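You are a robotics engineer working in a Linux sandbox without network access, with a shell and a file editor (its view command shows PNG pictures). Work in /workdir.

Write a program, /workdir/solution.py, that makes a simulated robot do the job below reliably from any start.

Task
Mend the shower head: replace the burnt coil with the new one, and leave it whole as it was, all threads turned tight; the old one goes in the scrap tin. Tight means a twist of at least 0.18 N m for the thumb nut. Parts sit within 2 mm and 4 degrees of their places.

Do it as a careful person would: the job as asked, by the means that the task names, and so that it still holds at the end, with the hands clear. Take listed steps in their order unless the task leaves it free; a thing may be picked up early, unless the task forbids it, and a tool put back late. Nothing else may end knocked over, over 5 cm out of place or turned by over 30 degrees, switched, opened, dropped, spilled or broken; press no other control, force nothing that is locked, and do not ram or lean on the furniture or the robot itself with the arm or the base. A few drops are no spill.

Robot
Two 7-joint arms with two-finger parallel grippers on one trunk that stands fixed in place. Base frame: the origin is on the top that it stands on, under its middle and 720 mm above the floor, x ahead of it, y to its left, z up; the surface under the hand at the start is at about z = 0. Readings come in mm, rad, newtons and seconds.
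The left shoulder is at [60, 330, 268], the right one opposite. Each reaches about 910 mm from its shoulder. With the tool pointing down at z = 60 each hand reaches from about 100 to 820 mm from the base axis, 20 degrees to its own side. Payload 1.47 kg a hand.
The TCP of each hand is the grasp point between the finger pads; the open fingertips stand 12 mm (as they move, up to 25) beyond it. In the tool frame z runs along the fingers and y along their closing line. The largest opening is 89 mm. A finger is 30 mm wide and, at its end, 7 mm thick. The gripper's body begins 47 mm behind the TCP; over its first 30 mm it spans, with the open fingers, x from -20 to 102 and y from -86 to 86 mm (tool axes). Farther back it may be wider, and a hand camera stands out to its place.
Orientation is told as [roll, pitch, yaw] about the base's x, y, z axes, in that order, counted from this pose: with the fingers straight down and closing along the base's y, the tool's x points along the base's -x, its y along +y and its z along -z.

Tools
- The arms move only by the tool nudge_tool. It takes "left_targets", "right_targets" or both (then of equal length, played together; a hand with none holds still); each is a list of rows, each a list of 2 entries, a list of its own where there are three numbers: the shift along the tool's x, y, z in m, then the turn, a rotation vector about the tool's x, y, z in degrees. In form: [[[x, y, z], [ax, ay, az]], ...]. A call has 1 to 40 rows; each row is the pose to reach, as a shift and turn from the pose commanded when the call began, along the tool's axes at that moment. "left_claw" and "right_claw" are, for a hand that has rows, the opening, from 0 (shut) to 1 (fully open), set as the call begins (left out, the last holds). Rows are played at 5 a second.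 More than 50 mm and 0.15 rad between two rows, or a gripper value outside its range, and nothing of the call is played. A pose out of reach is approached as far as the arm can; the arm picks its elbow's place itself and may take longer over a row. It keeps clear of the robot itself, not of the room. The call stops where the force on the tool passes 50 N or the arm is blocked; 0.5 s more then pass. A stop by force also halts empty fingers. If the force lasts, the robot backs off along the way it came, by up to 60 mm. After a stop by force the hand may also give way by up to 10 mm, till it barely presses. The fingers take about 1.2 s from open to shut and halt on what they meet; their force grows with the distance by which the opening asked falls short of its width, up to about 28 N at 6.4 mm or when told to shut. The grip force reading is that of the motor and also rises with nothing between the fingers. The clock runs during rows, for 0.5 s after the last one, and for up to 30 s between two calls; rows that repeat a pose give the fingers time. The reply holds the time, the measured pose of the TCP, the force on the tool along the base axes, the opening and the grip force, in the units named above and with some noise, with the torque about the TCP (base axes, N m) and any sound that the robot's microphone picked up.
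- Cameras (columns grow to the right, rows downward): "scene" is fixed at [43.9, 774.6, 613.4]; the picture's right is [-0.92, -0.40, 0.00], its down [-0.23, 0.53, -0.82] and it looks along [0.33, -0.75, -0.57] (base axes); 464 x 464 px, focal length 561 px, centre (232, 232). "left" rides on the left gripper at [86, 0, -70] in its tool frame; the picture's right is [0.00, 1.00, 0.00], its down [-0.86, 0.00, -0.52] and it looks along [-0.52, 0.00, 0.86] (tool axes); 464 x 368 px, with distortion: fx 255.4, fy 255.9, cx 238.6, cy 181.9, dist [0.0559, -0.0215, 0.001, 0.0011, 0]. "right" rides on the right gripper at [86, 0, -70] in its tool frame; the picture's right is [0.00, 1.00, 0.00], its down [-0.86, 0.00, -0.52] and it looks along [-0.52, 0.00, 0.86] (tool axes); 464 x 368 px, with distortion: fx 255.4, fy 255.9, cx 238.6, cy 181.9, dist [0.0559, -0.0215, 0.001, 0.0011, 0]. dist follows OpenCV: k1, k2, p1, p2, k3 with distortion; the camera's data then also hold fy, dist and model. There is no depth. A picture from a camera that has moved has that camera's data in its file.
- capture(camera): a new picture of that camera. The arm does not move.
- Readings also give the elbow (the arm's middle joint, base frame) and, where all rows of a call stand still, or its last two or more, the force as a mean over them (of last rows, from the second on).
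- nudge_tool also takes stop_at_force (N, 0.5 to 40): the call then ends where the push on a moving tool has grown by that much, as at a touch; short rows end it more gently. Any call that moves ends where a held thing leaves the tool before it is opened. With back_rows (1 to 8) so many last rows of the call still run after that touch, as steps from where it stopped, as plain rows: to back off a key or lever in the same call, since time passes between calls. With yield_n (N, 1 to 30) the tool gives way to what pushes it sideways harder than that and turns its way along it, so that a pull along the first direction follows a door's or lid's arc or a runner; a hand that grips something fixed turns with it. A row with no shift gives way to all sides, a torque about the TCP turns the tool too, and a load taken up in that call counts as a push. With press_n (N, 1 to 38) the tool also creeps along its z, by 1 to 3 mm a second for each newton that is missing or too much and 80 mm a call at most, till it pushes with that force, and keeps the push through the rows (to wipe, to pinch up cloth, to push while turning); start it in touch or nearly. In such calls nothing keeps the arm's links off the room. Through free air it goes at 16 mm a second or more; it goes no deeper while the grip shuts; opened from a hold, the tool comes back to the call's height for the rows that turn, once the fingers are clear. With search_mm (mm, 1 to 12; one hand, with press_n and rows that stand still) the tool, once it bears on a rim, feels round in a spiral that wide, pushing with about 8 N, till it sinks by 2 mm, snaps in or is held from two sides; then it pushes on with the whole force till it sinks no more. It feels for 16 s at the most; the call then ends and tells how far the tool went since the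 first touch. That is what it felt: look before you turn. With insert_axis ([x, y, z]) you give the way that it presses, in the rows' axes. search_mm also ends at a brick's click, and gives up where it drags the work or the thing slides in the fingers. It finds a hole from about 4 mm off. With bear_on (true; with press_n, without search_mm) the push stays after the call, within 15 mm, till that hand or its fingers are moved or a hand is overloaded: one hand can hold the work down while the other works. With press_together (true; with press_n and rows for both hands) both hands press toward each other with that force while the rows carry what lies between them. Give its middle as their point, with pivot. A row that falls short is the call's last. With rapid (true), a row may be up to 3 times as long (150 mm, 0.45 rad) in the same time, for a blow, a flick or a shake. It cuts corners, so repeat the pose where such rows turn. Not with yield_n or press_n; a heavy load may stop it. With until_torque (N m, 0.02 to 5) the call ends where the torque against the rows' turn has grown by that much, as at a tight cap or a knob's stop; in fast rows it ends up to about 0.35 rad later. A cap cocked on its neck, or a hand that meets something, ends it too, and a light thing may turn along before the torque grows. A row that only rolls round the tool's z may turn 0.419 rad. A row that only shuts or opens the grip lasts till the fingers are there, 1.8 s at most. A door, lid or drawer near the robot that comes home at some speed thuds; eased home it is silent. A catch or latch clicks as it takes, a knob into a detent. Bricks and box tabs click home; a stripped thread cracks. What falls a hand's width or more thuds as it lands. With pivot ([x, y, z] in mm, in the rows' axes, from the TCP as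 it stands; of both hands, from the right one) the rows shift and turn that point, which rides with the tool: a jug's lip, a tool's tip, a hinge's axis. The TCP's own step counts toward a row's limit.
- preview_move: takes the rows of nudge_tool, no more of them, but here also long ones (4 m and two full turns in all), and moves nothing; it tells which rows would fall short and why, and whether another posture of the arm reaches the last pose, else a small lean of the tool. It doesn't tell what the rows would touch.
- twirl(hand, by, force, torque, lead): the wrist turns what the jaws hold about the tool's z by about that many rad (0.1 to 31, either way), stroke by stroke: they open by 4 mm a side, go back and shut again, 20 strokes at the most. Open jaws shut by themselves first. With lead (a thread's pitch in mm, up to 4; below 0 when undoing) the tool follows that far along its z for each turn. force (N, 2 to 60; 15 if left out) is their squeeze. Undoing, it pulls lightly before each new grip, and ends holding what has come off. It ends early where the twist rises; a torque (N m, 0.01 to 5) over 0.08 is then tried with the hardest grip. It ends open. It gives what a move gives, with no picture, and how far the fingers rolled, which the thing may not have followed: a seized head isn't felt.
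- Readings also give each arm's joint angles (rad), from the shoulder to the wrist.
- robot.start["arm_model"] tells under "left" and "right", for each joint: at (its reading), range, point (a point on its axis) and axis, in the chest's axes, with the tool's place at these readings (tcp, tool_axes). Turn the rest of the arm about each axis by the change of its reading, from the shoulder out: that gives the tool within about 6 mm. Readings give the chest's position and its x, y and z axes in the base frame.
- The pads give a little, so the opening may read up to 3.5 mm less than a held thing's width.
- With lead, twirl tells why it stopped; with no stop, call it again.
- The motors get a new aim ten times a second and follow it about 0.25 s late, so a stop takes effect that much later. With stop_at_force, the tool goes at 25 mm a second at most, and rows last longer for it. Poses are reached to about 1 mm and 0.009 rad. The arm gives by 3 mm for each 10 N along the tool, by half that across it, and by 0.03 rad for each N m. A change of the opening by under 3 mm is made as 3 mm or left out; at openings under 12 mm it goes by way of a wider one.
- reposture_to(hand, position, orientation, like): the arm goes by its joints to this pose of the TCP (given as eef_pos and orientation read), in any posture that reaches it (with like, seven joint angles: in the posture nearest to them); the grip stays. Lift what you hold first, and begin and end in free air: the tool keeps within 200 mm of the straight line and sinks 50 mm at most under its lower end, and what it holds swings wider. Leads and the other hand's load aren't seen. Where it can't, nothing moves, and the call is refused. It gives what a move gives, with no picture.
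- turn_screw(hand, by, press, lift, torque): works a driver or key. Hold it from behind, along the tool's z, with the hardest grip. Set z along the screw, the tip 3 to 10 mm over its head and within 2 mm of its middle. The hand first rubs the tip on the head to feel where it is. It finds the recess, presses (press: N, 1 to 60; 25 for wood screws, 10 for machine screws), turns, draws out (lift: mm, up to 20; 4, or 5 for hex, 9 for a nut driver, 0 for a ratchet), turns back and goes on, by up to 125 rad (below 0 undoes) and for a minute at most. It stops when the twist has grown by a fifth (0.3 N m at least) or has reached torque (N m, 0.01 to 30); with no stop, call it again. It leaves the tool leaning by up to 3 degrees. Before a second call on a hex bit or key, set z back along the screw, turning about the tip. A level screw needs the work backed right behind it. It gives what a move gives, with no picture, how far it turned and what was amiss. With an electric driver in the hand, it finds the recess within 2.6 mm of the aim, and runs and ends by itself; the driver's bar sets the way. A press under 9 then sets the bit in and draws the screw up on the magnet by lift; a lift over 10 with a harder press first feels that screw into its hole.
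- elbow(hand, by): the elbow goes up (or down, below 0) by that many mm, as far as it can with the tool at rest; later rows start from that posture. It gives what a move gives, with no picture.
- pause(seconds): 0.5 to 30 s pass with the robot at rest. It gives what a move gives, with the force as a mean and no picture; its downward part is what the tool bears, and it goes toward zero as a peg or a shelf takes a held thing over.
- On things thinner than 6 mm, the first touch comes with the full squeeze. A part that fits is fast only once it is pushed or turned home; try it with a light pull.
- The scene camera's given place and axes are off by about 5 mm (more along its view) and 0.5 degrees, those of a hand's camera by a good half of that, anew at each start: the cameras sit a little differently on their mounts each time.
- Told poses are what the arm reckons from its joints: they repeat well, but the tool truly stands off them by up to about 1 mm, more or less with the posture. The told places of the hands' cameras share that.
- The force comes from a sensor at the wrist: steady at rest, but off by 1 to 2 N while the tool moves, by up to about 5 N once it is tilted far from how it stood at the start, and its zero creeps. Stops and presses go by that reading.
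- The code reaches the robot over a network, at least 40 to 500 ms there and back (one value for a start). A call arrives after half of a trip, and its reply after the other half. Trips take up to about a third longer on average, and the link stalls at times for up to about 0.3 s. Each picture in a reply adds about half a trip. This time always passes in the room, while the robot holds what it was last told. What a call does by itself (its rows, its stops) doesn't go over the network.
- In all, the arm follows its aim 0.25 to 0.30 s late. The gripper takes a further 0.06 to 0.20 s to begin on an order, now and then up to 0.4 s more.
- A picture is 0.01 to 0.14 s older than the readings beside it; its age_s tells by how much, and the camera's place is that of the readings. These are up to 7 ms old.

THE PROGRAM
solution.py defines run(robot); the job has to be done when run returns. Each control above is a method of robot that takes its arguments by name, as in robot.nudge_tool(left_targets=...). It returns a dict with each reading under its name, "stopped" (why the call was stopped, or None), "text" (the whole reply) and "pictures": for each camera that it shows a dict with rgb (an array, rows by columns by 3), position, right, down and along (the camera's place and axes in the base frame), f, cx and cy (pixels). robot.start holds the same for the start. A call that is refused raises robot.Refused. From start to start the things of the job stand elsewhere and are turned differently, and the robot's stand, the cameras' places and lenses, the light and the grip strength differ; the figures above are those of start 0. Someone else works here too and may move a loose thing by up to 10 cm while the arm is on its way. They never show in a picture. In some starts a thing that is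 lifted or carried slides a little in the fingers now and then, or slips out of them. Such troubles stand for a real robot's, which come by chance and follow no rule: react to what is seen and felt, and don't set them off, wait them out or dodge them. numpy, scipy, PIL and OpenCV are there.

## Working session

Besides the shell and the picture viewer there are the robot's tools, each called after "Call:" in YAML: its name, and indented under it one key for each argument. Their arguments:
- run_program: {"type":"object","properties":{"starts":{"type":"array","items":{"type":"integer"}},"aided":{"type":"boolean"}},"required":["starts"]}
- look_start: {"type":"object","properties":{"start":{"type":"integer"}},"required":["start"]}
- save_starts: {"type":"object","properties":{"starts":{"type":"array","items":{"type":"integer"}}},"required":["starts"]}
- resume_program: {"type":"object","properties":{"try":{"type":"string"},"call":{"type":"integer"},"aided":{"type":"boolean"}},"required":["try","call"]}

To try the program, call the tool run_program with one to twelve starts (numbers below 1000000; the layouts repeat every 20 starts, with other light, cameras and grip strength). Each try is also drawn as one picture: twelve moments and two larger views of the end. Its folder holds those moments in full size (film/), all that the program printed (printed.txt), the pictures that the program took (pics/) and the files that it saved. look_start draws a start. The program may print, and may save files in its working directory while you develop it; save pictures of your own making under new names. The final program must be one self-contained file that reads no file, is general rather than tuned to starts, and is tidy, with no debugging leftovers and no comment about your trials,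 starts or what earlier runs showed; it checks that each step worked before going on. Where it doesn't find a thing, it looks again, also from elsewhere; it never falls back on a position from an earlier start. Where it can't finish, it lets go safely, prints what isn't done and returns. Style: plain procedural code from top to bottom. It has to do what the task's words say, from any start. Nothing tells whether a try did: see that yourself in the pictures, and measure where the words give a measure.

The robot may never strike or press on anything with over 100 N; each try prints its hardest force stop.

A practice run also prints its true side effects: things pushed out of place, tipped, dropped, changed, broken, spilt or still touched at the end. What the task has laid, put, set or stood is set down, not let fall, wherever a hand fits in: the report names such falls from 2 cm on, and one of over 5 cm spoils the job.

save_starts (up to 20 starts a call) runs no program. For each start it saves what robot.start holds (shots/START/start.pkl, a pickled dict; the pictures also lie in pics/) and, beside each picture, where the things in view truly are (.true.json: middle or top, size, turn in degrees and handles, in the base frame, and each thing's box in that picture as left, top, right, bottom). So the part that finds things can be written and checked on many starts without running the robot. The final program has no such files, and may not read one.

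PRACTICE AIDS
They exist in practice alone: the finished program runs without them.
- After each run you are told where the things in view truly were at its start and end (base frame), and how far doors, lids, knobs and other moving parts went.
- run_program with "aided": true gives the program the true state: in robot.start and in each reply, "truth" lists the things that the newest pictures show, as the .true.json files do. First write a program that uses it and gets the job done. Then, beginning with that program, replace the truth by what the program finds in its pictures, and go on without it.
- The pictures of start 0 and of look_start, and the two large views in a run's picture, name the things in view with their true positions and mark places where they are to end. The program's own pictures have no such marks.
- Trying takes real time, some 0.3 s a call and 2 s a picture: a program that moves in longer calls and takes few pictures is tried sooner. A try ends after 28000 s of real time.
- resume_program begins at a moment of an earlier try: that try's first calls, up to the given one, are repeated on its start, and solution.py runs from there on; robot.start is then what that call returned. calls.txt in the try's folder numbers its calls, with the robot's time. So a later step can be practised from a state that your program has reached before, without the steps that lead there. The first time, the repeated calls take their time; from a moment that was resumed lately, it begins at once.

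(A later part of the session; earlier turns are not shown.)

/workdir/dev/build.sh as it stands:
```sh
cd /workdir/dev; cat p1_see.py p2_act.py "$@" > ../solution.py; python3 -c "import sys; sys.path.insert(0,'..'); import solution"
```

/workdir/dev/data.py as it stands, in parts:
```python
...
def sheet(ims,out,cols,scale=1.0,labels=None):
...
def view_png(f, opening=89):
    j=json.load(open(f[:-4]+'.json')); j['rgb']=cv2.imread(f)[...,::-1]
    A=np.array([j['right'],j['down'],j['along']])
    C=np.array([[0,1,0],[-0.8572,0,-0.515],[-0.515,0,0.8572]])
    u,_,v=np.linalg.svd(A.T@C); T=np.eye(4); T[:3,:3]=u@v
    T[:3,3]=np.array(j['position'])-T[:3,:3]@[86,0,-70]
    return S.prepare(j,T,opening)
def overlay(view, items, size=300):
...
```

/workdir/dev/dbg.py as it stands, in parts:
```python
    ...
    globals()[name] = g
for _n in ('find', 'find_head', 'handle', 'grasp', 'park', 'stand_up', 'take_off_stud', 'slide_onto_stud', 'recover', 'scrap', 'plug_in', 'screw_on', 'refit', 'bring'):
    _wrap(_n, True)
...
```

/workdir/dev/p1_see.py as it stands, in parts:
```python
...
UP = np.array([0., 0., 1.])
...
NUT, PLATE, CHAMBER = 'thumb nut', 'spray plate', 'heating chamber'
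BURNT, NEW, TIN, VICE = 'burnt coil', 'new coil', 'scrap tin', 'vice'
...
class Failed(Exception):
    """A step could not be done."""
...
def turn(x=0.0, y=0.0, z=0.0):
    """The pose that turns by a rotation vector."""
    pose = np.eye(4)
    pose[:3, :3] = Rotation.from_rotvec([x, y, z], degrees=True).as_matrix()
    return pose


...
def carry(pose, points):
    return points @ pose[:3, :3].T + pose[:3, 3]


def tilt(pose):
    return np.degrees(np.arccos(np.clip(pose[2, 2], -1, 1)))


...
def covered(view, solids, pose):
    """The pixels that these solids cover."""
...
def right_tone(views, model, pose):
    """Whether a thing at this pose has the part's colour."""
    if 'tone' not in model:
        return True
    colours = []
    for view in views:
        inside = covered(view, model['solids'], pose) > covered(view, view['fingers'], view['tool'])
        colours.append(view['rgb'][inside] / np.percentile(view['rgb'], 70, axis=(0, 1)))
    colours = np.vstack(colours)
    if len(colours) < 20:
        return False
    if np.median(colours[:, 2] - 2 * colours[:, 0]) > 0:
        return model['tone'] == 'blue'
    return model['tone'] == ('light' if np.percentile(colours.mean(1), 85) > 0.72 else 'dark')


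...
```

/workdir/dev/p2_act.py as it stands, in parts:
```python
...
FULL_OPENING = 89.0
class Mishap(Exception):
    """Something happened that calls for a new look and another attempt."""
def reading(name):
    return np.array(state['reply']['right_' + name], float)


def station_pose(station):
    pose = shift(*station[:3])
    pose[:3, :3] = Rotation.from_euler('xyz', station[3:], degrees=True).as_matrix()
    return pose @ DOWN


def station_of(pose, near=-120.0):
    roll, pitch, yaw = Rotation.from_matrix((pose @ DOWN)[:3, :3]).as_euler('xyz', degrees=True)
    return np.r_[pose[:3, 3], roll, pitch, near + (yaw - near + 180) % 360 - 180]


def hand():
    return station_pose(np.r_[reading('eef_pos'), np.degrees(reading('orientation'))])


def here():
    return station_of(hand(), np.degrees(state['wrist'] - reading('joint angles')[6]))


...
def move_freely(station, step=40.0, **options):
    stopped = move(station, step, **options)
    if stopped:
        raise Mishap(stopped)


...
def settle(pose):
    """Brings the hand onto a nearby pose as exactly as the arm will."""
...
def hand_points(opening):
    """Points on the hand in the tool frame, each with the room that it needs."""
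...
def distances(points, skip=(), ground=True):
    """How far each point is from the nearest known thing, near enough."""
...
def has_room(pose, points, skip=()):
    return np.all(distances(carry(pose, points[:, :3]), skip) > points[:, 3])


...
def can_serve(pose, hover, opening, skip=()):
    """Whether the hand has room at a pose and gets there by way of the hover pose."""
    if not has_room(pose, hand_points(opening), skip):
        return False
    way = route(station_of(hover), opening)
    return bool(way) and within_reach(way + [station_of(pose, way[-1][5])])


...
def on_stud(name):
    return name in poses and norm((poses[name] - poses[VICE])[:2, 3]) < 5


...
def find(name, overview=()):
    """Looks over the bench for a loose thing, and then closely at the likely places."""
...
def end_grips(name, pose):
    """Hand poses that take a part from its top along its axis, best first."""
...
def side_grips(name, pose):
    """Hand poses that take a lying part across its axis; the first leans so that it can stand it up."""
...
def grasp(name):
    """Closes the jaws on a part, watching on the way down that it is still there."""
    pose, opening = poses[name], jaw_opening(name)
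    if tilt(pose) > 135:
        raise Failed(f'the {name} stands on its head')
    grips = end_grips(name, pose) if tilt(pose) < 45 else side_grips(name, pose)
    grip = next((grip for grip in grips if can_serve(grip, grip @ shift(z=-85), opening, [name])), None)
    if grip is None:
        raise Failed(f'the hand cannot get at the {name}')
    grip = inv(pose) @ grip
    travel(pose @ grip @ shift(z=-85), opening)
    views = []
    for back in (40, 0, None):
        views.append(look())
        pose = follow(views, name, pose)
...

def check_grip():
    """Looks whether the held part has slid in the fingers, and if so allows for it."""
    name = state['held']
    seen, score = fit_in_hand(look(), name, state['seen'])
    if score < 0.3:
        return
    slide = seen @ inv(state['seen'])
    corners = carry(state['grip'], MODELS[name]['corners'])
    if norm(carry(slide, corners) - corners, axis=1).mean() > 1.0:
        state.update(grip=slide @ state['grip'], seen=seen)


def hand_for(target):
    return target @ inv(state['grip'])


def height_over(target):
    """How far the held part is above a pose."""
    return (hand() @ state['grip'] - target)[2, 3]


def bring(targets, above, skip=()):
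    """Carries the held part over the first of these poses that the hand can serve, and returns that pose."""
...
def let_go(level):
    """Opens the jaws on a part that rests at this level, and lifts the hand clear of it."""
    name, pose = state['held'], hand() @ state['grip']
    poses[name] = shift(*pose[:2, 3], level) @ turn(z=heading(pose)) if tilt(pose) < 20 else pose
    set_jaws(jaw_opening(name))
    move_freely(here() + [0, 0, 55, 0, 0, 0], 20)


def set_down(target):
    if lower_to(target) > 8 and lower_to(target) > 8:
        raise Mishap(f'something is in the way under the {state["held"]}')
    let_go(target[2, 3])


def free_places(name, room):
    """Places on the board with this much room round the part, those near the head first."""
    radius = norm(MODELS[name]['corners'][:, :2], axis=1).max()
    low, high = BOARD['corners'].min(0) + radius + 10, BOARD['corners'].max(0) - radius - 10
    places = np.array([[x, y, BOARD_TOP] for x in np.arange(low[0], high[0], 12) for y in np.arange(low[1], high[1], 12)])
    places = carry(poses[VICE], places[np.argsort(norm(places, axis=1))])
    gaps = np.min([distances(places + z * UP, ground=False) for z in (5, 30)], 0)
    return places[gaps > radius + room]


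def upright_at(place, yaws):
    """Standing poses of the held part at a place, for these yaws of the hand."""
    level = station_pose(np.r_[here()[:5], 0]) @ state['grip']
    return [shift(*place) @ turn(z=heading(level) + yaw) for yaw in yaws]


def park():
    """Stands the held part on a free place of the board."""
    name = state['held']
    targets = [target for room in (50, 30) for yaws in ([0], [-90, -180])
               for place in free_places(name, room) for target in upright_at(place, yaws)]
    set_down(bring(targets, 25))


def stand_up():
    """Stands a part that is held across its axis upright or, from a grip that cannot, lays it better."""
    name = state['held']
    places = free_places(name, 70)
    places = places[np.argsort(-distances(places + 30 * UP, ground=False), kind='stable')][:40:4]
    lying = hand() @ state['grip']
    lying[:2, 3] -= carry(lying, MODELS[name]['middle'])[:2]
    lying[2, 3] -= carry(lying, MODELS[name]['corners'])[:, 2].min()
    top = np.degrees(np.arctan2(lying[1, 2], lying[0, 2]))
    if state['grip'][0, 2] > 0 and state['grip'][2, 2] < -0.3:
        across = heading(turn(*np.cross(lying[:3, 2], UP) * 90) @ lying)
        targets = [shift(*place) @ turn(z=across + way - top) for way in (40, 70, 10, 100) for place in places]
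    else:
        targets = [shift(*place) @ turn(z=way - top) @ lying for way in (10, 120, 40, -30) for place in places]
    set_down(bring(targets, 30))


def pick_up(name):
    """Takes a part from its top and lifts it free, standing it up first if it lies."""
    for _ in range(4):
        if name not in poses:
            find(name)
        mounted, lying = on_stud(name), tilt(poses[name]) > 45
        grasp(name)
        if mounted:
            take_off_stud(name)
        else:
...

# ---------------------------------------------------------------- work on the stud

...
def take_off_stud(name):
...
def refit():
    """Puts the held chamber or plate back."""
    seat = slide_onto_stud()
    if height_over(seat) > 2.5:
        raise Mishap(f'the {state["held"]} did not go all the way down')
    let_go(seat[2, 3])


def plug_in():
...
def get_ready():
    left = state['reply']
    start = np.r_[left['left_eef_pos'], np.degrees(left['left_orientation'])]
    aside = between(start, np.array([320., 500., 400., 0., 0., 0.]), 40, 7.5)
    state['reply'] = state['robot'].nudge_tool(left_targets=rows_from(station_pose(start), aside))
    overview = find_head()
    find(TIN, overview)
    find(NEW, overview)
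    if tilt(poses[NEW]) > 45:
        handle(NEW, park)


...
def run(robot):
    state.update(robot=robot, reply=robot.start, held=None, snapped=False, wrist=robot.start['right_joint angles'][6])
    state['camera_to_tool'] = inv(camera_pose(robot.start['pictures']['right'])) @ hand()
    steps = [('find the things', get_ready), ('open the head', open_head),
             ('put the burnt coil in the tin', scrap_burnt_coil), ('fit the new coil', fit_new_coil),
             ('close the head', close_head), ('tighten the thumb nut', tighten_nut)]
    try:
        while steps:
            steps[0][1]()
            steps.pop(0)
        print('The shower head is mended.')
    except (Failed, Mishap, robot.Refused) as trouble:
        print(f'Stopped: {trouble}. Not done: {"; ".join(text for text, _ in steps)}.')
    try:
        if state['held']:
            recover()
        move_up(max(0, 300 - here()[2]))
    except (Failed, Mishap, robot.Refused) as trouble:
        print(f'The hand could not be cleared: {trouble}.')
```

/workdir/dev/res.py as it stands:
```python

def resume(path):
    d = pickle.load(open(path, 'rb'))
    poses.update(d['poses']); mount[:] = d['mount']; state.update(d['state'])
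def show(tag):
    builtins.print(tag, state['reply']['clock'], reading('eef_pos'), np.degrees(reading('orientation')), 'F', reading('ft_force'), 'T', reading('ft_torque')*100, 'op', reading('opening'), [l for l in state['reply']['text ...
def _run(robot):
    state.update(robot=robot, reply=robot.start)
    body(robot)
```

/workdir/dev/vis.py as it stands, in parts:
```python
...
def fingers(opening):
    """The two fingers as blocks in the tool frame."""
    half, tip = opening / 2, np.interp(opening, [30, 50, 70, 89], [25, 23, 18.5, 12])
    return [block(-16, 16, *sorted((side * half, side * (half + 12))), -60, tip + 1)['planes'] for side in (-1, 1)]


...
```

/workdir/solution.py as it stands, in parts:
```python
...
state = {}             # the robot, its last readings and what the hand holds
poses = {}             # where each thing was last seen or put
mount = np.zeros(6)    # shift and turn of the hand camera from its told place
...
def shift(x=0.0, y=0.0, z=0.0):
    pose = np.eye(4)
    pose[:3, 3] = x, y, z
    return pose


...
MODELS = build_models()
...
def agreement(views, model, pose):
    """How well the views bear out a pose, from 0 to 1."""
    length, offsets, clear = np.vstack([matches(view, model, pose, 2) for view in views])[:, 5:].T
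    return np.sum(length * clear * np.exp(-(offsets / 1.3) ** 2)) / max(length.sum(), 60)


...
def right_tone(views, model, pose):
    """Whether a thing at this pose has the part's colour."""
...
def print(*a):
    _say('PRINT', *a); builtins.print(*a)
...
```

```bash
cd /workdir/dev; ls ../runs/017_start12/pics | tail -6; cat > t9.py <<'E'
import sys; sys.path.insert(0,'/workdir')
import solution as S, data, pickle, glob, numpy as np
data.S=S
from data import *
def load(run):
    looks=pickle.load(open(f'/workdir/runs/{run}/looks.pkl','rb'))
    files=sorted(glob.glob(f'/workdir/runs/{run}/pics/*_right.png'))
    return looks,files
def setstate(run,call):
    fs=sorted(glob.glob(f'/workdir/runs/{run}/state_*.pkl'),key=lambda f:int(f.split('_')[-1][:-4]))
    f=[f for f in fs if int(f.split('_')[-1][:-4])<=call][-1]
    d=pickle.load(open(f,'rb')); S.poses.clear(); S.poses.update(d['poses']); S.mount[:]=d['mount']; S.state.update(d['state'])
if __name__=='__main__':
  ims=[]
  for run in ('017_start0','017_start12'):
    looks,files=load(run); print(len(looks),len(files),files[-1],looks[-1][0])
    for l in looks[-22:]: print(l[0],{k:v for k,v in l[3].items() if k in(S.PLATE,S.CHAMBER,S.NEW)})
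    setstate(run,999)
    views=[view_png(f,l[1]) for f,l in zip(files[-2:],looks[-2:])]
    m=S.MODELS[S.NUT]; p=S.poses[S.VICE]@S.shift(z=129)
    print(S.agreement(views,m,p),S.right_tone(views,m,p))
    ims+=[overlay(v,[(m,p)]) for v in views]
  sheet(ims,'o.png',4)
E
python3 t9.py
```

```text
291_right.json
291_right.png
304_right.json
304_right.png
307_right.json
307_right.png
64 65 /workdir/runs/017_start0/pics/318_right.png 285
184 {'heating chamber': ([356.0, -238.0, 35.0], -76.0, 0), 'spray plate': ([350.0, 142.0, 35.0], -75.0, 0), 'new coil': ([225.0, -110.0, 87.0], 89.0, 0)}
187 {'heating chamber': ([356.0, -238.0, 35.0], -76.0, 0), 'spray plate': ([350.0, 142.0, 35.0], -75.0, 0), 'new coil': ([225.0, -110.0, 87.0], 89.0, 0)}
189 {'heating chamber': ([356.0, -238.0, 35.0], -76.0, 0), 'spray plate': ([350.0, 142.0, 35.0], -75.0, 0), 'new coil': ([225.0, -110.0, 87.0], 89.0, 0)}
191 {'heating chamber': ([356.0, -238.0, 35.0], -76.0, 0), 'spray plate': ([350.0, 142.0, 35.0], -75.0, 0), 'new coil': ([225.0, -110.0, 87.0], 89.0, 0)}
193 {'heating chamber': ([356.0, -237.0, 35.0], -76.0, 0), 'spray plate': ([350.0, 142.0, 35.0], -75.0, 0), 'new coil': ([225.0, -110.0, 87.0], 89.0, 0)}
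199 {'heating chamber': ([225.0, -110.0, 130.0], -90.0, 0), 'spray plate': ([350.0, 142.0, 35.0], -75.0, 0), 'new coil': ([225.0, -110.0, 87.0], 89.0, 0)}
215 {'heating chamber': ([225.0, -110.0, 85.0], -90.0, 0), 'spray plate': ([350.0, 142.0, 35.0], -75.0, 0), 'new coil': ([225.0, -110.0, 87.0], 89.0, 0)}
218 {'heating chamber': ([225.0, -110.0, 85.0], -90.0, 0), 'spray plate': ([350.0, 142.0, 35.0], -75.0, 0), 'new coil': ([225.0, -110.0, 87.0], 89.0, 0)}
221 {'spray plate': ([350.0, 142.0, 35.0], -75.0, 0), 'new coil': ([225.0, -110.0, 87.0], 89.0, 0)}
223 {'spray plate': ([350.0, 142.0, 35.0], -75.0, 0), 'new coil': ([225.0, -110.0, 87.0], 89.0, 0)}
225 {'spray plate': ([350.0, 142.0, 35.0], -75.0, 0), 'new coil': ([225.0, -110.0, 87.0], 89.0, 0)}
229 {'spray plate': ([350.0, 142.0, 35.0], -75.0, 0), 'new coil': ([225.0, -110.0, 87.0], 89.0, 0)}
235 {'spray plate': ([225.0, -109.0, 145.0], -90.0, 0), 'new coil': ([225.0, -110.0, 87.0], 89.0, 0)}
247 {'spray plate': ([224.0, -110.0, 103.0], -90.0, 0), 'new coil': ([225.0, -110.0, 87.0], 89.0, 0)}
250 {'spray plate': ([224.0, -110.0, 103.0], -90.0, 0), 'new coil': ([225.0, -110.0, 87.0], 89.0, 0)}
254 {'spray plate': ([224.0, -110.0, 103.0], -90.0, 0), 'new coil': ([225.0, -110.0, 87.0], 89.0, 0)}
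256 {'spray plate': ([224.0, -110.0, 103.0], -90.0, 0), 'new coil': ([225.0, -110.0, 87.0], 89.0, 0)}
258 {'spray plate': ([224.0, -110.0, 103.0], -90.0, 0), 'new coil': ([225.0, -110.0, 87.0], 89.0, 0)}
264 {'spray plate': ([224.0, -110.0, 103.0], -90.0, 0), 'new coil': ([225.0, -110.0, 87.0], 89.0, 0)}
269 {'spray plate': ([224.0, -110.0, 103.0], -90.0, 0), 'new coil': ([225.0, -110.0, 87.0], 89.0, 0)}
282 {'spray plate': ([223.0, -110.0, 103.0], -90.0, 0), 'new coil': ([225.0, -110.0, 87.0], 89.0, 0)}
285 {'spray plate': ([223.0, -110.0, 103.0], -90.0, 0), 'new coil': ([225.0, -110.0, 87.0], 89.0, 0)}
0.6148553505116879 True
64 65 /workdir/runs/017_start12/pics/307_right.png 280
185 {'heating chamber': ([355.0, -237.0, 35.0], -75.0, 0), 'spray plate': ([337.0, 118.0, 35.0], -75.0, 0), 'new coil': ([225.0, -110.0, 87.0], 89.0, 0)}
188 {'heating chamber': ([355.0, -237.0, 35.0], -75.0, 0), 'spray plate': ([337.0, 118.0, 35.0], -75.0, 0), 'new coil': ([225.0, -110.0, 87.0], 89.0, 0)}
190 {'heating chamber': ([355.0, -237.0, 35.0], -75.0, 0), 'spray plate': ([337.0, 118.0, 35.0], -75.0, 0), 'new coil': ([225.0, -110.0, 87.0], 89.0, 0)}
192 {'heating chamber': ([355.0, -237.0, 35.0], -75.0, 0), 'spray plate': ([337.0, 118.0, 35.0], -75.0, 0), 'new coil': ([225.0, -110.0, 87.0], 89.0, 0)}
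194 {'heating chamber': ([355.0, -237.0, 35.0], -75.0, 0), 'spray plate': ([337.0, 118.0, 35.0], -75.0, 0), 'new coil': ([225.0, -110.0, 87.0], 89.0, 0)}
200 {'heating chamber': ([225.0, -110.0, 130.0], -90.0, 0), 'spray plate': ([337.0, 118.0, 35.0], -75.0, 0), 'new coil': ([225.0, -110.0, 87.0], 89.0, 0)}
213 {'heating chamber': ([224.0, -110.0, 85.0], -90.0, 0), 'spray plate': ([337.0, 118.0, 35.0], -75.0, 0), 'new coil': ([225.0, -110.0, 87.0], 89.0, 0)}
216 {'heating chamber': ([224.0, -110.0, 85.0], -90.0, 0), 'spray plate': ([337.0, 118.0, 35.0], -75.0, 0), 'new coil': ([225.0, -110.0, 87.0], 89.0, 0)}
219 {'spray plate': ([337.0, 118.0, 35.0], -75.0, 0), 'new coil': ([225.0, -110.0, 87.0], 89.0, 0)}
221 {'spray plate': ([337.0, 118.0, 35.0], -75.0, 0), 'new coil': ([225.0, -110.0, 87.0], 89.0, 0)}
223 {'spray plate': ([337.0, 118.0, 35.0], -75.0, 0), 'new coil': ([225.0, -110.0, 87.0], 89.0, 0)}
225 {'spray plate': ([337.0, 118.0, 35.0], -75.0, 0), 'new coil': ([225.0, -110.0, 87.0], 89.0, 0)}
231 {'spray plate': ([225.0, -110.0, 145.0], -90.0, 0), 'new coil': ([225.0, -110.0, 87.0], 89.0, 0)}
244 {'spray plate': ([224.0, -110.0, 103.0], -90.0, 0), 'new coil': ([225.0, -110.0, 87.0], 89.0, 0)}
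247 {'spray plate': ([224.0, -110.0, 103.0], -90.0, 0), 'new coil': ([225.0, -110.0, 87.0], 89.0, 0)}
251 {'spray plate': ([224.0, -110.0, 103.0], -90.0, 0), 'new coil': ([225.0, -110.0, 87.0], 89.0, 0)}
253 {'spray plate': ([224.0, -110.0, 103.0], -90.0, 0), 'new coil': ([225.0, -110.0, 87.0], 89.0, 0)}
255 {'spray plate': ([224.0, -110.0, 103.0], -90.0, 0), 'new coil': ([225.0, -110.0, 87.0], 89.0, 0)}
261 {'spray plate': ([224.0, -110.0, 103.0], -90.0, 0), 'new coil': ([225.0, -110.0, 87.0], 89.0, 0)}
266 {'spray plate': ([224.0, -110.0, 103.0], -90.0, 0), 'new coil': ([225.0, -110.0, 87.0], 89.0, 0)}
277 {'spray plate': ([224.0, -109.0, 103.0], -90.0, 0), 'new coil': ([225.0, -110.0, 87.0], 89.0, 0)}
280 {'spray plate': ([224.0, -109.0, 103.0], -90.0, 0), 'new coil': ([225.0, -110.0, 87.0], 89.0, 0)}
0.5794557627946995 False
```

```bash
cd /workdir; python3 - <<'E'
import json,glob,os
for s in sorted(int(x) for x in os.listdir('shots')):
    seen={}
    for f in glob.glob(f'shots/{s}/pics/*.true.json'):
        j=json.load(open(f))
        for t in (j if isinstance(j,list) else j.get('things',j)):
            if 'centre' in t: seen.setdefault(t['name'],t)
    g=lambda n: (seen[n]['centre'],seen[n].get('yaw'),seen[n].get('tilt')) if n in seen else None
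    print(s,g('spray plate'),'coil',g('new coil'),'tin',g('scrap tin'),'leaf',g('shower head leaflet'), [n for n in seen if n not in('spray plate','new coil','scrap tin','shower head leaflet','thumb nut','shower head body','shower repair board')])
E
```

```text
0 ([225.0, -110.0, 103.0], -90.0, 0) coil ([195.0, 52.0, 27.0], -32.0, 0) tin ([230.0, 295.0, 23.0], -90.0, 0) leaf ([563.0, 109.0, 133.0], -89.0, 0) []
1 ([225.0, -160.0, 103.0], -90.0, 0) coil ([196.0, 55.0, 27.0], -76.0, 0) tin None leaf ([564.0, 99.0, 133.0], -90.0, 0) []
2 ([225.0, -160.0, 103.0], -90.0, 0) coil ([114.0, 33.0, 17.0], -71.0, 90) tin ([230.0, 245.0, 23.0], -90.0, 0) leaf ([545.0, -32.0, 133.0], -92.0, 0) ['yellow t-shirt']
3 ([225.0, -160.0, 103.0], -90.0, 0) coil ([227.0, -18.0, 27.0], 77.0, 0) tin ([230.0, 245.0, 23.0], -90.0, 0) leaf ([557.0, 117.0, 133.0], -91.0, 0) []
4 ([275.0, -160.0, 103.0], -90.0, 0) coil ([190.0, -23.0, 24.0], 31.0, 21) tin ([280.0, 245.0, 23.0], -90.0, 0) leaf ([608.0, 18.0, 133.0], -88.0, 0) ['yellow t-shirt']
5 ([225.0, -160.0, 103.0], -90.0, 0) coil ([224.0, 24.0, 27.0], -54.0, 0) tin ([230.0, 245.0, 23.0], -90.0, 0) leaf ([559.0, -63.0, 133.0], -92.0, 0) ['yellow t-shirt']
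6 ([225.0, -160.0, 103.0], -90.0, 0) coil ([169.0, 118.0, 27.0], 137.0, 0) tin ([230.0, 245.0, 23.0], -90.0, 0) leaf ([554.0, -17.0, 133.0], -87.0, 0) ['yellow t-shirt']
7 ([225.0, -160.0, 103.0], -90.0, 0) coil ([165.0, -23.0, 27.0], 7.0, 0) tin None leaf ([574.0, 10.0, 133.0], -91.0, 0) ['yellow t-shirt']
8 ([225.0, -110.0, 103.0], -90.0, 0) coil ([228.0, 50.0, 27.0], -175.0, 0) tin ([255.0, 272.0, 23.0], -79.0, 0) leaf ([551.0, 56.0, 133.0], -88.0, 0) []
9 ([225.0, -160.0, 103.0], -90.0, 0) coil ([207.0, -35.0, 27.0], 23.0, 0) tin ([230.0, 245.0, 23.0], -90.0, 0) leaf ([552.0, -71.0, 133.0], -85.0, 0) ['yellow t-shirt']
10 ([275.0, -210.0, 103.0], -90.0, 0) coil ([169.0, 82.0, 16.0], -117.0, 90) tin ([241.0, 180.0, 23.0], -81.0, 0) leaf ([606.0, -26.0, 133.0], -87.0, 0) ['yellow t-shirt']
11 ([225.0, -160.0, 103.0], -90.0, 0) coil ([191.0, 96.0, 27.0], 132.0, 0) tin ([230.0, 245.0, 23.0], -90.0, 0) leaf ([562.0, -22.0, 133.0], -86.0, 0) ['yellow t-shirt']
12 ([225.0, -110.0, 103.0], -90.0, 0) coil ([176.0, 126.0, 27.0], 66.0, 0) tin ([210.0, 273.0, 23.0], 136.0, 0) leaf ([551.0, 90.0, 133.0], -94.0, 0) []
13 ([225.0, -260.0, 103.0], -90.0, 0) coil ([168.0, 0.0, 27.0], 135.0, 0) tin ([188.0, 134.0, 23.0], 63.0, 0) leaf ([546.0, -143.0, 133.0], -90.0, 0) []
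14 ([225.0, -160.0, 103.0], -90.0, 0) coil ([162.0, -24.0, 27.0], 76.0, 0) tin ([230.0, 245.0, 23.0], -90.0, 0) leaf ([553.0, -19.0, 133.0], -93.0, 0) []
15 ([225.0, -160.0, 103.0], -90.0, 0) coil ([219.0, -13.0, 27.0], -167.0, 0) tin ([230.0, 245.0, 23.0], -90.0, 0) leaf ([552.0, -34.0, 133.0], -94.0, 0) []
16 ([225.0, -160.0, 103.0], -90.0, 0) coil ([167.0, 107.0, 27.0], 132.0, 0) tin ([213.0, 223.0, 23.0], -9.0, 0) leaf ([548.0, 29.0, 133.0], -94.0, 0) []
17 ([225.0, -160.0, 103.0], -90.0, 0) coil ([206.0, 110.0, 27.0], -78.0, 0) tin ([230.0, 245.0, 23.0], -90.0, 0) leaf ([566.0, 16.0, 133.0], -87.0, 0) []
18 ([275.0, -160.0, 103.0], -90.0, 0) coil ([232.0, 111.0, 27.0], -56.0, 0) tin ([274.0, 233.0, 23.0], 152.0, 0) leaf ([605.0, 12.0, 133.0], -92.0, 0) []
19 ([225.0, -160.0, 103.0], -90.0, 0) coil ([179.0, 74.0, 27.0], 111.0, 0) tin ([230.0, 245.0, 23.0], -90.0, 0) leaf ([563.0, -12.0, 133.0], -86.0, 0) ['yellow t-shirt']
```

View /workdir/dev/o.png

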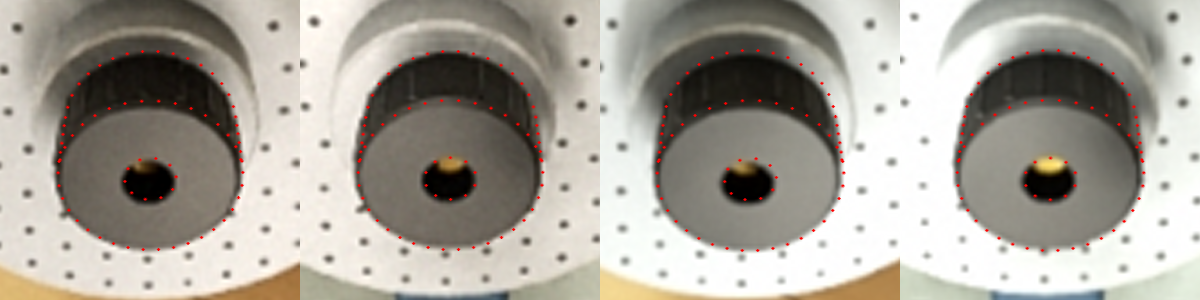

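```bash
cd /workdir/dev; cat > t10.py <<'E'
from t9 import *
import os, collections
rows=collections.defaultdict(list)
def stats(view,name,c,yaw):
    m=S.MODELS[name]; pose=S.shift(c[0]-0.3,c[1],c[2]-m['middle'][2])@S.turn(z=yaw)
    inside=S.covered(view,m['solids'],pose)>S.covered(view,view['fingers'],view['tool'])
    if inside.sum()<150 or S.agreement([view],m,pose)<0.3: return
    col=view['rgb'][inside]/np.percentile(view['rgb'],70,axis=(0,1))
    rows[name].append([*np.percentile(col.mean(1),[15,30,50,70,85]),np.median(col[:,2]-2*col[:,0]),inside.sum()])
for run in sorted(os.listdir('/workdir/runs')):
    if not os.path.exists(f'/workdir/runs/{run}/looks.pkl') or run[:3] in('015','016'): continue
    looks,files=load(run); files=files[-len(looks):]
    for k,(f,l) in enumerate(zip(files,looks)):
        if k<7 or l[1]<80: continue
        S.mount[:]=l[2]; view=view_png(f,l[1])
        for name,(c,yaw,t) in l[3].items():
            if name in S.MODELS and 'tone' in S.MODELS[name] and t==0: stats(view,name,c,yaw)
for n,r in rows.items():
    r=np.array(r); print(n,len(r)); print(np.percentile(r,[0,10,50,90,100],axis=0))
E
python3 t10.py
```

```text
spray plate 38
[[    0.53     0.69     0.88     1.       1.1     -0.88  2110.  ]
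 [    0.59     0.77     0.95     1.11     1.18    -0.77  3556.5 ]
 [    0.72     0.92     1.12     1.22     1.25    -0.67  6545.5 ]
 [    0.91     1.07     1.19     1.3      1.36    -0.5  21027.8 ]
 [    1.03     1.13     1.27     1.41     1.45    -0.46 21747.  ]]
new coil 32
[[   0.3     0.41    0.55    0.85    1.03   -1.18  340.  ]
 [   0.38    0.49    0.74    1.25    1.28   -1.09  541.  ]
 [   0.5     0.85    1.34    1.44    1.46   -0.86 1539.5 ]
 [   0.78    1.05    1.5     1.53    1.55   -0.58 2489.5 ]
 [   0.82    1.12    1.51    1.56    1.58   -0.51 2889.  ]]
thumb nut 43
[[   0.07    0.11    0.2     0.24    0.27   -0.48  233.  ]
 [   0.09    0.16    0.23    0.27    0.28   -0.44  475.2 ]
 [   0.12    0.24    0.39    0.43    0.48   -0.25 1140.  ]
 [   0.3     0.39    0.58    0.66    0.71   -0.21 2328.8 ]
 [   0.49    0.52    0.68    0.73    0.79   -0.18 2443.  ]]
heating chamber 30
[[   0.29    0.34    0.39    0.44    0.5    -0.04  772.  ]
 [   0.33    0.38    0.43    0.47    0.56    0.15  842.9 ]
 [   0.49    0.56    0.69    0.88    0.91    0.48 2533.  ]
 [   0.73    0.81    1.05    1.14    1.19    0.66 6367.6 ]
 [   0.75    0.85    1.08    1.19    1.26    0.71 6401.  ]]
burnt coil 14
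[[   0.05    0.25    0.41    0.45    0.48   -0.52  552.  ]
 [   0.1     0.31    0.42    0.47    0.49   -0.51 1353.8 ]
 [   0.13    0.34    0.44    0.49    0.52   -0.47 2503.  ]
 [   0.15    0.36    0.52    0.58    0.62   -0.42 2732.8 ]
 [   0.44    0.5     0.54    0.62    0.64   -0.41 2745.  ]]
```

```bash
cd /workdir/dev; python3 - <<'E'
s=open('p1_see.py').read()
def sub(a,b):
    global s
    assert s.count(a)==1,(s.count(a),a)
    s=s.replace(a,b)
sub('''    if np.median(colours[:, 2] - 2 * colours[:, 0]) > 0:
        return model['tone'] == 'blue'
    return model['tone'] == ('light' if np.percentile(colours.mean(1), 85) > 0.72 else 'dark')
''','''    brightness, blueness = np.percentile(colours.mean(1), 85), np.median(colours[:, 2] - 2 * colours[:, 0])
    if model['tone'] == 'blue':
        return blueness > -0.15
    return blueness < 0 and (brightness > 0.85 if model['tone'] == 'light' else brightness < 0.95)
''')
open('p1_see.py','w').write(s)
E
cat > e1.py <<'E'
def body(robot):
    resume('/workdir/runs/017_start4/state_139.pkl')
    for n in (NEW, NUT, PLATE, CHAMBER, TIN, BURNT): poses.pop(n, None)
    poses[VICE] = shift(0,-100,0) @ poses[VICE]
    show('start'); builtins.print(reading('joint angles'), reading('elbow'))
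    builtins.print([(j['range']) for j in pickle.load(open('/workdir/shots/0/start.pkl','rb'))['arm_model']['right']['joints']] if 0 else '')
    for y in (-160,-80, 0, 60, 120, 180, 240, 300):
        line = ''
        for x in (60, 90, 120, 150, 180):
            for yaw in (30, -15, -60, -105, -150, -195, -240):
                g = station_pose((x, y, 42, 0, 0, yaw))
                if not has_room(g, hand_points(53)): line += '#'; continue
                line += 'o' if can_serve(g, g @ shift(z=-85), 53) else '.'
            line += '  '
        builtins.print(f'{y:4d}', line)
E
bash build.sh dbg.py res.py e1.py; python3 - <<'E'
import pickle
d=pickle.load(open('/workdir/shots/0/start.pkl','rb'))
print(d['arm_model']['right'])
E
```

```text
{'at': [0.96307, -0.28746, -0.28676, 1.74673, -0.08046, 1.67203, -2.46196], 'range': [[-3.05433, 3.05433], [-2.02458, 2.05949], [-3.05433, 3.05433], [-0.05236, 3.15905], [-3.05433, 3.05433], [-1.65806, 3.10669], [-3.05433, 3.05433]], 'point': [[60.0, -330.0, 0.0], [60.0, -330.0, 0.0], [12.6, -398.2, 281.0], [52.3, -367.0, 295.3], [315.4, -162.7, 406.4], [315.4, -162.7, 406.4], [374.4, -115.0, 309.3]], 'axis': [[0.0, 0.0, 1.0], [-0.8209, 0.5711, 0.0], [-0.1619, -0.2328, 0.959], [-0.6325, 0.7704, 0.0802], [0.7741, 0.6251, 0.1], [-0.6283, 0.778, 0.0003], [-0.001, -0.0004, -1.0]], 'slides': [False, False, False, False, False, False, False], 'tcp': [374.3, -115.0, 159.5], 'tool_axes': [[-1.0, 0.0003, 0.001], [0.0003, 1.0, -0.0004], [-0.001, -0.0004, -1.0]]}
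```

Call:
resume_program:
  try: "017_start4"
  call: 139
  aided: true

```text
start 4: the program ran to its end; ended at 390 s after 150 calls; force stops 0; side effects: none; picture: runs/018_start4/film.png
truly, at the start (base frame, mm): spray plate middle [275.0, -160.0, 103.0], turned -90.0 degrees; new coil middle [190.0, -23.0, 24.0], turned 31.0 degrees; thumb nut middle [275.0, -160.0, 137.0], turned -90.0 degrees; scrap tin top [280.0, 245.0, 13.0], turned -90.0 degrees; shower head leaflet middle [608.0, 18.0, 133.0], turned -88.0 degrees; shower head body middle [299.0, -190.0, 74.0], turned -90.0 degrees; yellow t-shirt middle [335.0, -532.0, 38.0], its own corners (two of the hem, then the upper outer ends) [[337.0, -605.0, 1.0], [327.0, -544.0, 1.0], [421.0, -477.0, 1.0], [255.0, -586.0, 1.0]], the middle of its top edge [337.0, -452.0, 12.0], 18% lying open; shower repair board middle [335.0, 10.0, 5.0], turned -90.0 degrees; scrap tin middle [280.0, 245.0, 23.0], turned -90.0 degrees
truly, at the end (base frame, mm): heating chamber middle [415.0, 252.0, 35.0], turned -75.0 degrees; spray plate middle [387.0, 67.0, 35.0], turned -76.0 degrees; new coil middle [189.0, -23.0, 24.0], turned 30.0 degrees; thumb nut middle [283.0, -1.0, 17.0], turned -95.0 degrees; burnt coil middle [281.0, 245.0, 31.0], turned -90.0 degrees; scrap tin top [280.0, 245.0, 13.0], turned -90.0 degrees; scrap tin middle [280.0, 245.0, 23.0], turned -90.0 degrees; shower repair board middle [335.0, 10.0, 5.0], turned -90.0 degrees; shower head leaflet middle [608.0, 18.0, 133.0], turned -88.0 degrees; shower head body middle [299.0, -190.0, 74.0], turned -90.0 degrees
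start 369.3 [280.  244.1 108.3] [-0.2  0.2  0. ] F [ 0.4 -0.6  0. ] T [8. 4. 1.] op 53.2 [] None
[ 1.9  1.  -1.1  1.5  0.9  1.2 -2.4] [ 11.  -77.9 418.1]

-160 o###o..  o#o#o..  .#....#  oooo###  #oo####  
 -80 ######.  #####..  #####..  ###oo..  oo#oo..  
   0 #######  #######  ####o.#  ####o.#  #o#oo..  
  60 #######  ####o##  ####o.#  ##ooo..  o#ooo..  
 120 ###oo##  ###oo##  ##ooo..  o#ooo..  ooooo..  
 180 #o..o.#  #o..o..  oo.oo..  oo.oo..  ooooo..  
 240 ##..##.  ##..##.  .......  .......  o..oo..  
 300 #######  #######  #######  #..##..  ....o..  
END clock 369.3 calls 150
```

```bash
cd /workdir/dev; python3 - <<'E'
s=open('p2_act.py').read()
def sub(a,b):
    global s
    assert s.count(a)==1,(s.count(a),a)
    s=s.replace(a,b)
def subf(start,end,b):
    global s
    i=s.index(start); j=s.index(end,i)
    s=s[:i]+b+s[j:]
sub('''    grips = end_grips(name, pose) if tilt(pose) < 45 else side_grips(name, pose)
''','''    grips = (end_grips(name, pose) if tilt(pose) < 30 else []) + (side_grips(name, pose) if tilt(pose) > 10 else [])
''')
subf('def upright_at(','# ---------------------------------------------------------------- work on the stud','''def upright_at(place, yaws):
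    """Standing poses of the held part at a place, for these yaws of the hand."""
    return [shift(*place) @ turn(z=yaw - station_of(inv(state['grip']))[5]) for yaw in yaws]


def swing():
    """The angle between the held part's axis and the fingers."""
    return 180 - tilt(state['grip'])


def laid_out(name, places):
    """Lying poses of the held part at these places from which the next grip can stand it up."""
    lying = hand() @ state['grip']
    lying[:2, 3] -= carry(lying, MODELS[name]['middle'])[:2]
    lying[2, 3] -= carry(lying, MODELS[name]['corners'])[:, 2].min()
    top = np.degrees(np.arctan2(lying[1, 2], lying[0, 2]))
    targets = [shift(*place) @ turn(z=way - top) @ lying for way in (135, 180, 90, -90) for place in places]
    return [target for target in targets if has_room(side_grips(name, target)[0], hand_points(FULL_OPENING))]


def park():
    """Stands the held part on a free place of the board or, from a grip that cannot, lays it there."""
    name = state['held']
    if swing() < 40:
        targets = [target for room in (50, 30) for yaws in ([0], [-90, -180])
                   for place in free_places(name, room) for target in upright_at(place, yaws)]
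    else:
        places = free_places(name, 50)[::3]
        targets = [target for place in places for target in upright_at(place, (-155, -125))] + laid_out(name, places)
    set_down(bring(targets, 25))


def pick_up(name):
    """Takes a part from its top and lifts it free, standing it up first if it lies or leans."""
    for _ in range(4):
        if name not in poses:
            find(name)
        mounted = on_stud(name)
        grasp(name)
        if mounted:
            take_off_stud(name)
        else:
            move_freely(here() + [0, 0, 25, 0, 0, 0], 10)
        if swing() < 10:
            return
        park()
    raise Failed(f'the {name} could not be stood up')


''')
sub('''        check_grip()
        if tilt(hand() @ state['grip']) < 45:
            park()
        else:
            stand_up()
''','''        check_grip()
        park()
''')
sub('''    if tilt(poses[NEW]) > 45:
''','''    if tilt(poses[NEW]) > 10:
''')
sub('''        raise Mishap(f'the {state["held"]} did not go all the way down')
    let_go(seat[2, 3])
''','''        raise Mishap(f'the {state["held"]} did not go all the way down')
    settle(shift(z=height_over(seat)) @ hand_for(seat))
    let_go(seat[2, 3])
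''')
sub('''        raise Mishap(f'something is in the way under the {state["held"]}')
''','''        state['taken'].append(target[:3, 3])
        raise Mishap(f'something is in the way under the {state["held"]}')
''')
sub('''    gaps = np.min([distances(places + z * UP, ground=False) for z in (5, 30)], 0)
''','''    gaps = np.min([distances(places + z * UP, ground=False) for z in (5, 30)]
                  + [norm(places - place, axis=1) - 20 for place in state['taken']], 0)
''')
sub("held=None, snapped=False,","held=None, snapped=False, taken=[],")
open('p2_act.py','w').write(s)
s=open('dbg.py').read()
s=s.replace("'stand_up', ","")
open('dbg.py','w').write(s)
E
sed -i "s/poses.update(d\['poses'\]); mount\[:\] = d\['mount'\]; state.update(d\['state'\])/state.update(snapped=False, taken=[]); poses.update(d['poses']); mount[:] = d['mount']; state.update(d['state'])/" res.py
bash build.sh dbg.py; grep -n "moved\|not where" ../runs/017_start12/log.txt | head -3; grep -n "new coil" ../runs/017_start12/log.txt | head -8 | cut -c1-200
```

```text
6: 28   32.0 > find new coil [2]
7: 34   40.9  fit_near [2] new coil [174.4 126.3  22.5] = <[175.6 126.3   9. ] h65.5 t0.0>
75:152  374.7 > handle new coil plug_in
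76:152  374.7  > grasp new coil
77:155  376.7   follow new coil <[176.5 126.2   9. ] h66.2 t0.0> agr 0.62 d [ 0.9 -0.1  0. ] ([176.0, 126.0, 27.0], 66.0, 0)
78:157  379.5   follow new coil <[176.4 126.1   9. ] h66.0 t0.0> agr 0.59 d [-0.1 -0.1  0. ] ([176.0, 126.0, 27.0], 66.0, 0)
79:159  382.1   follow new coil <[176.3 126.1   9. ] h65.7 t0.0> agr 0.61 d [-0.1 -0.1  0. ] ([176.0, 126.0, 27.0], 66.0, 0)
80:161  383.9   follow new coil <[176.1 126.    9. ] h65.1 t0.0> agr 0.59 d [-0.2 -0.1  0. ] ([176.0, 126.0, 27.0], 66.0, 0)
```

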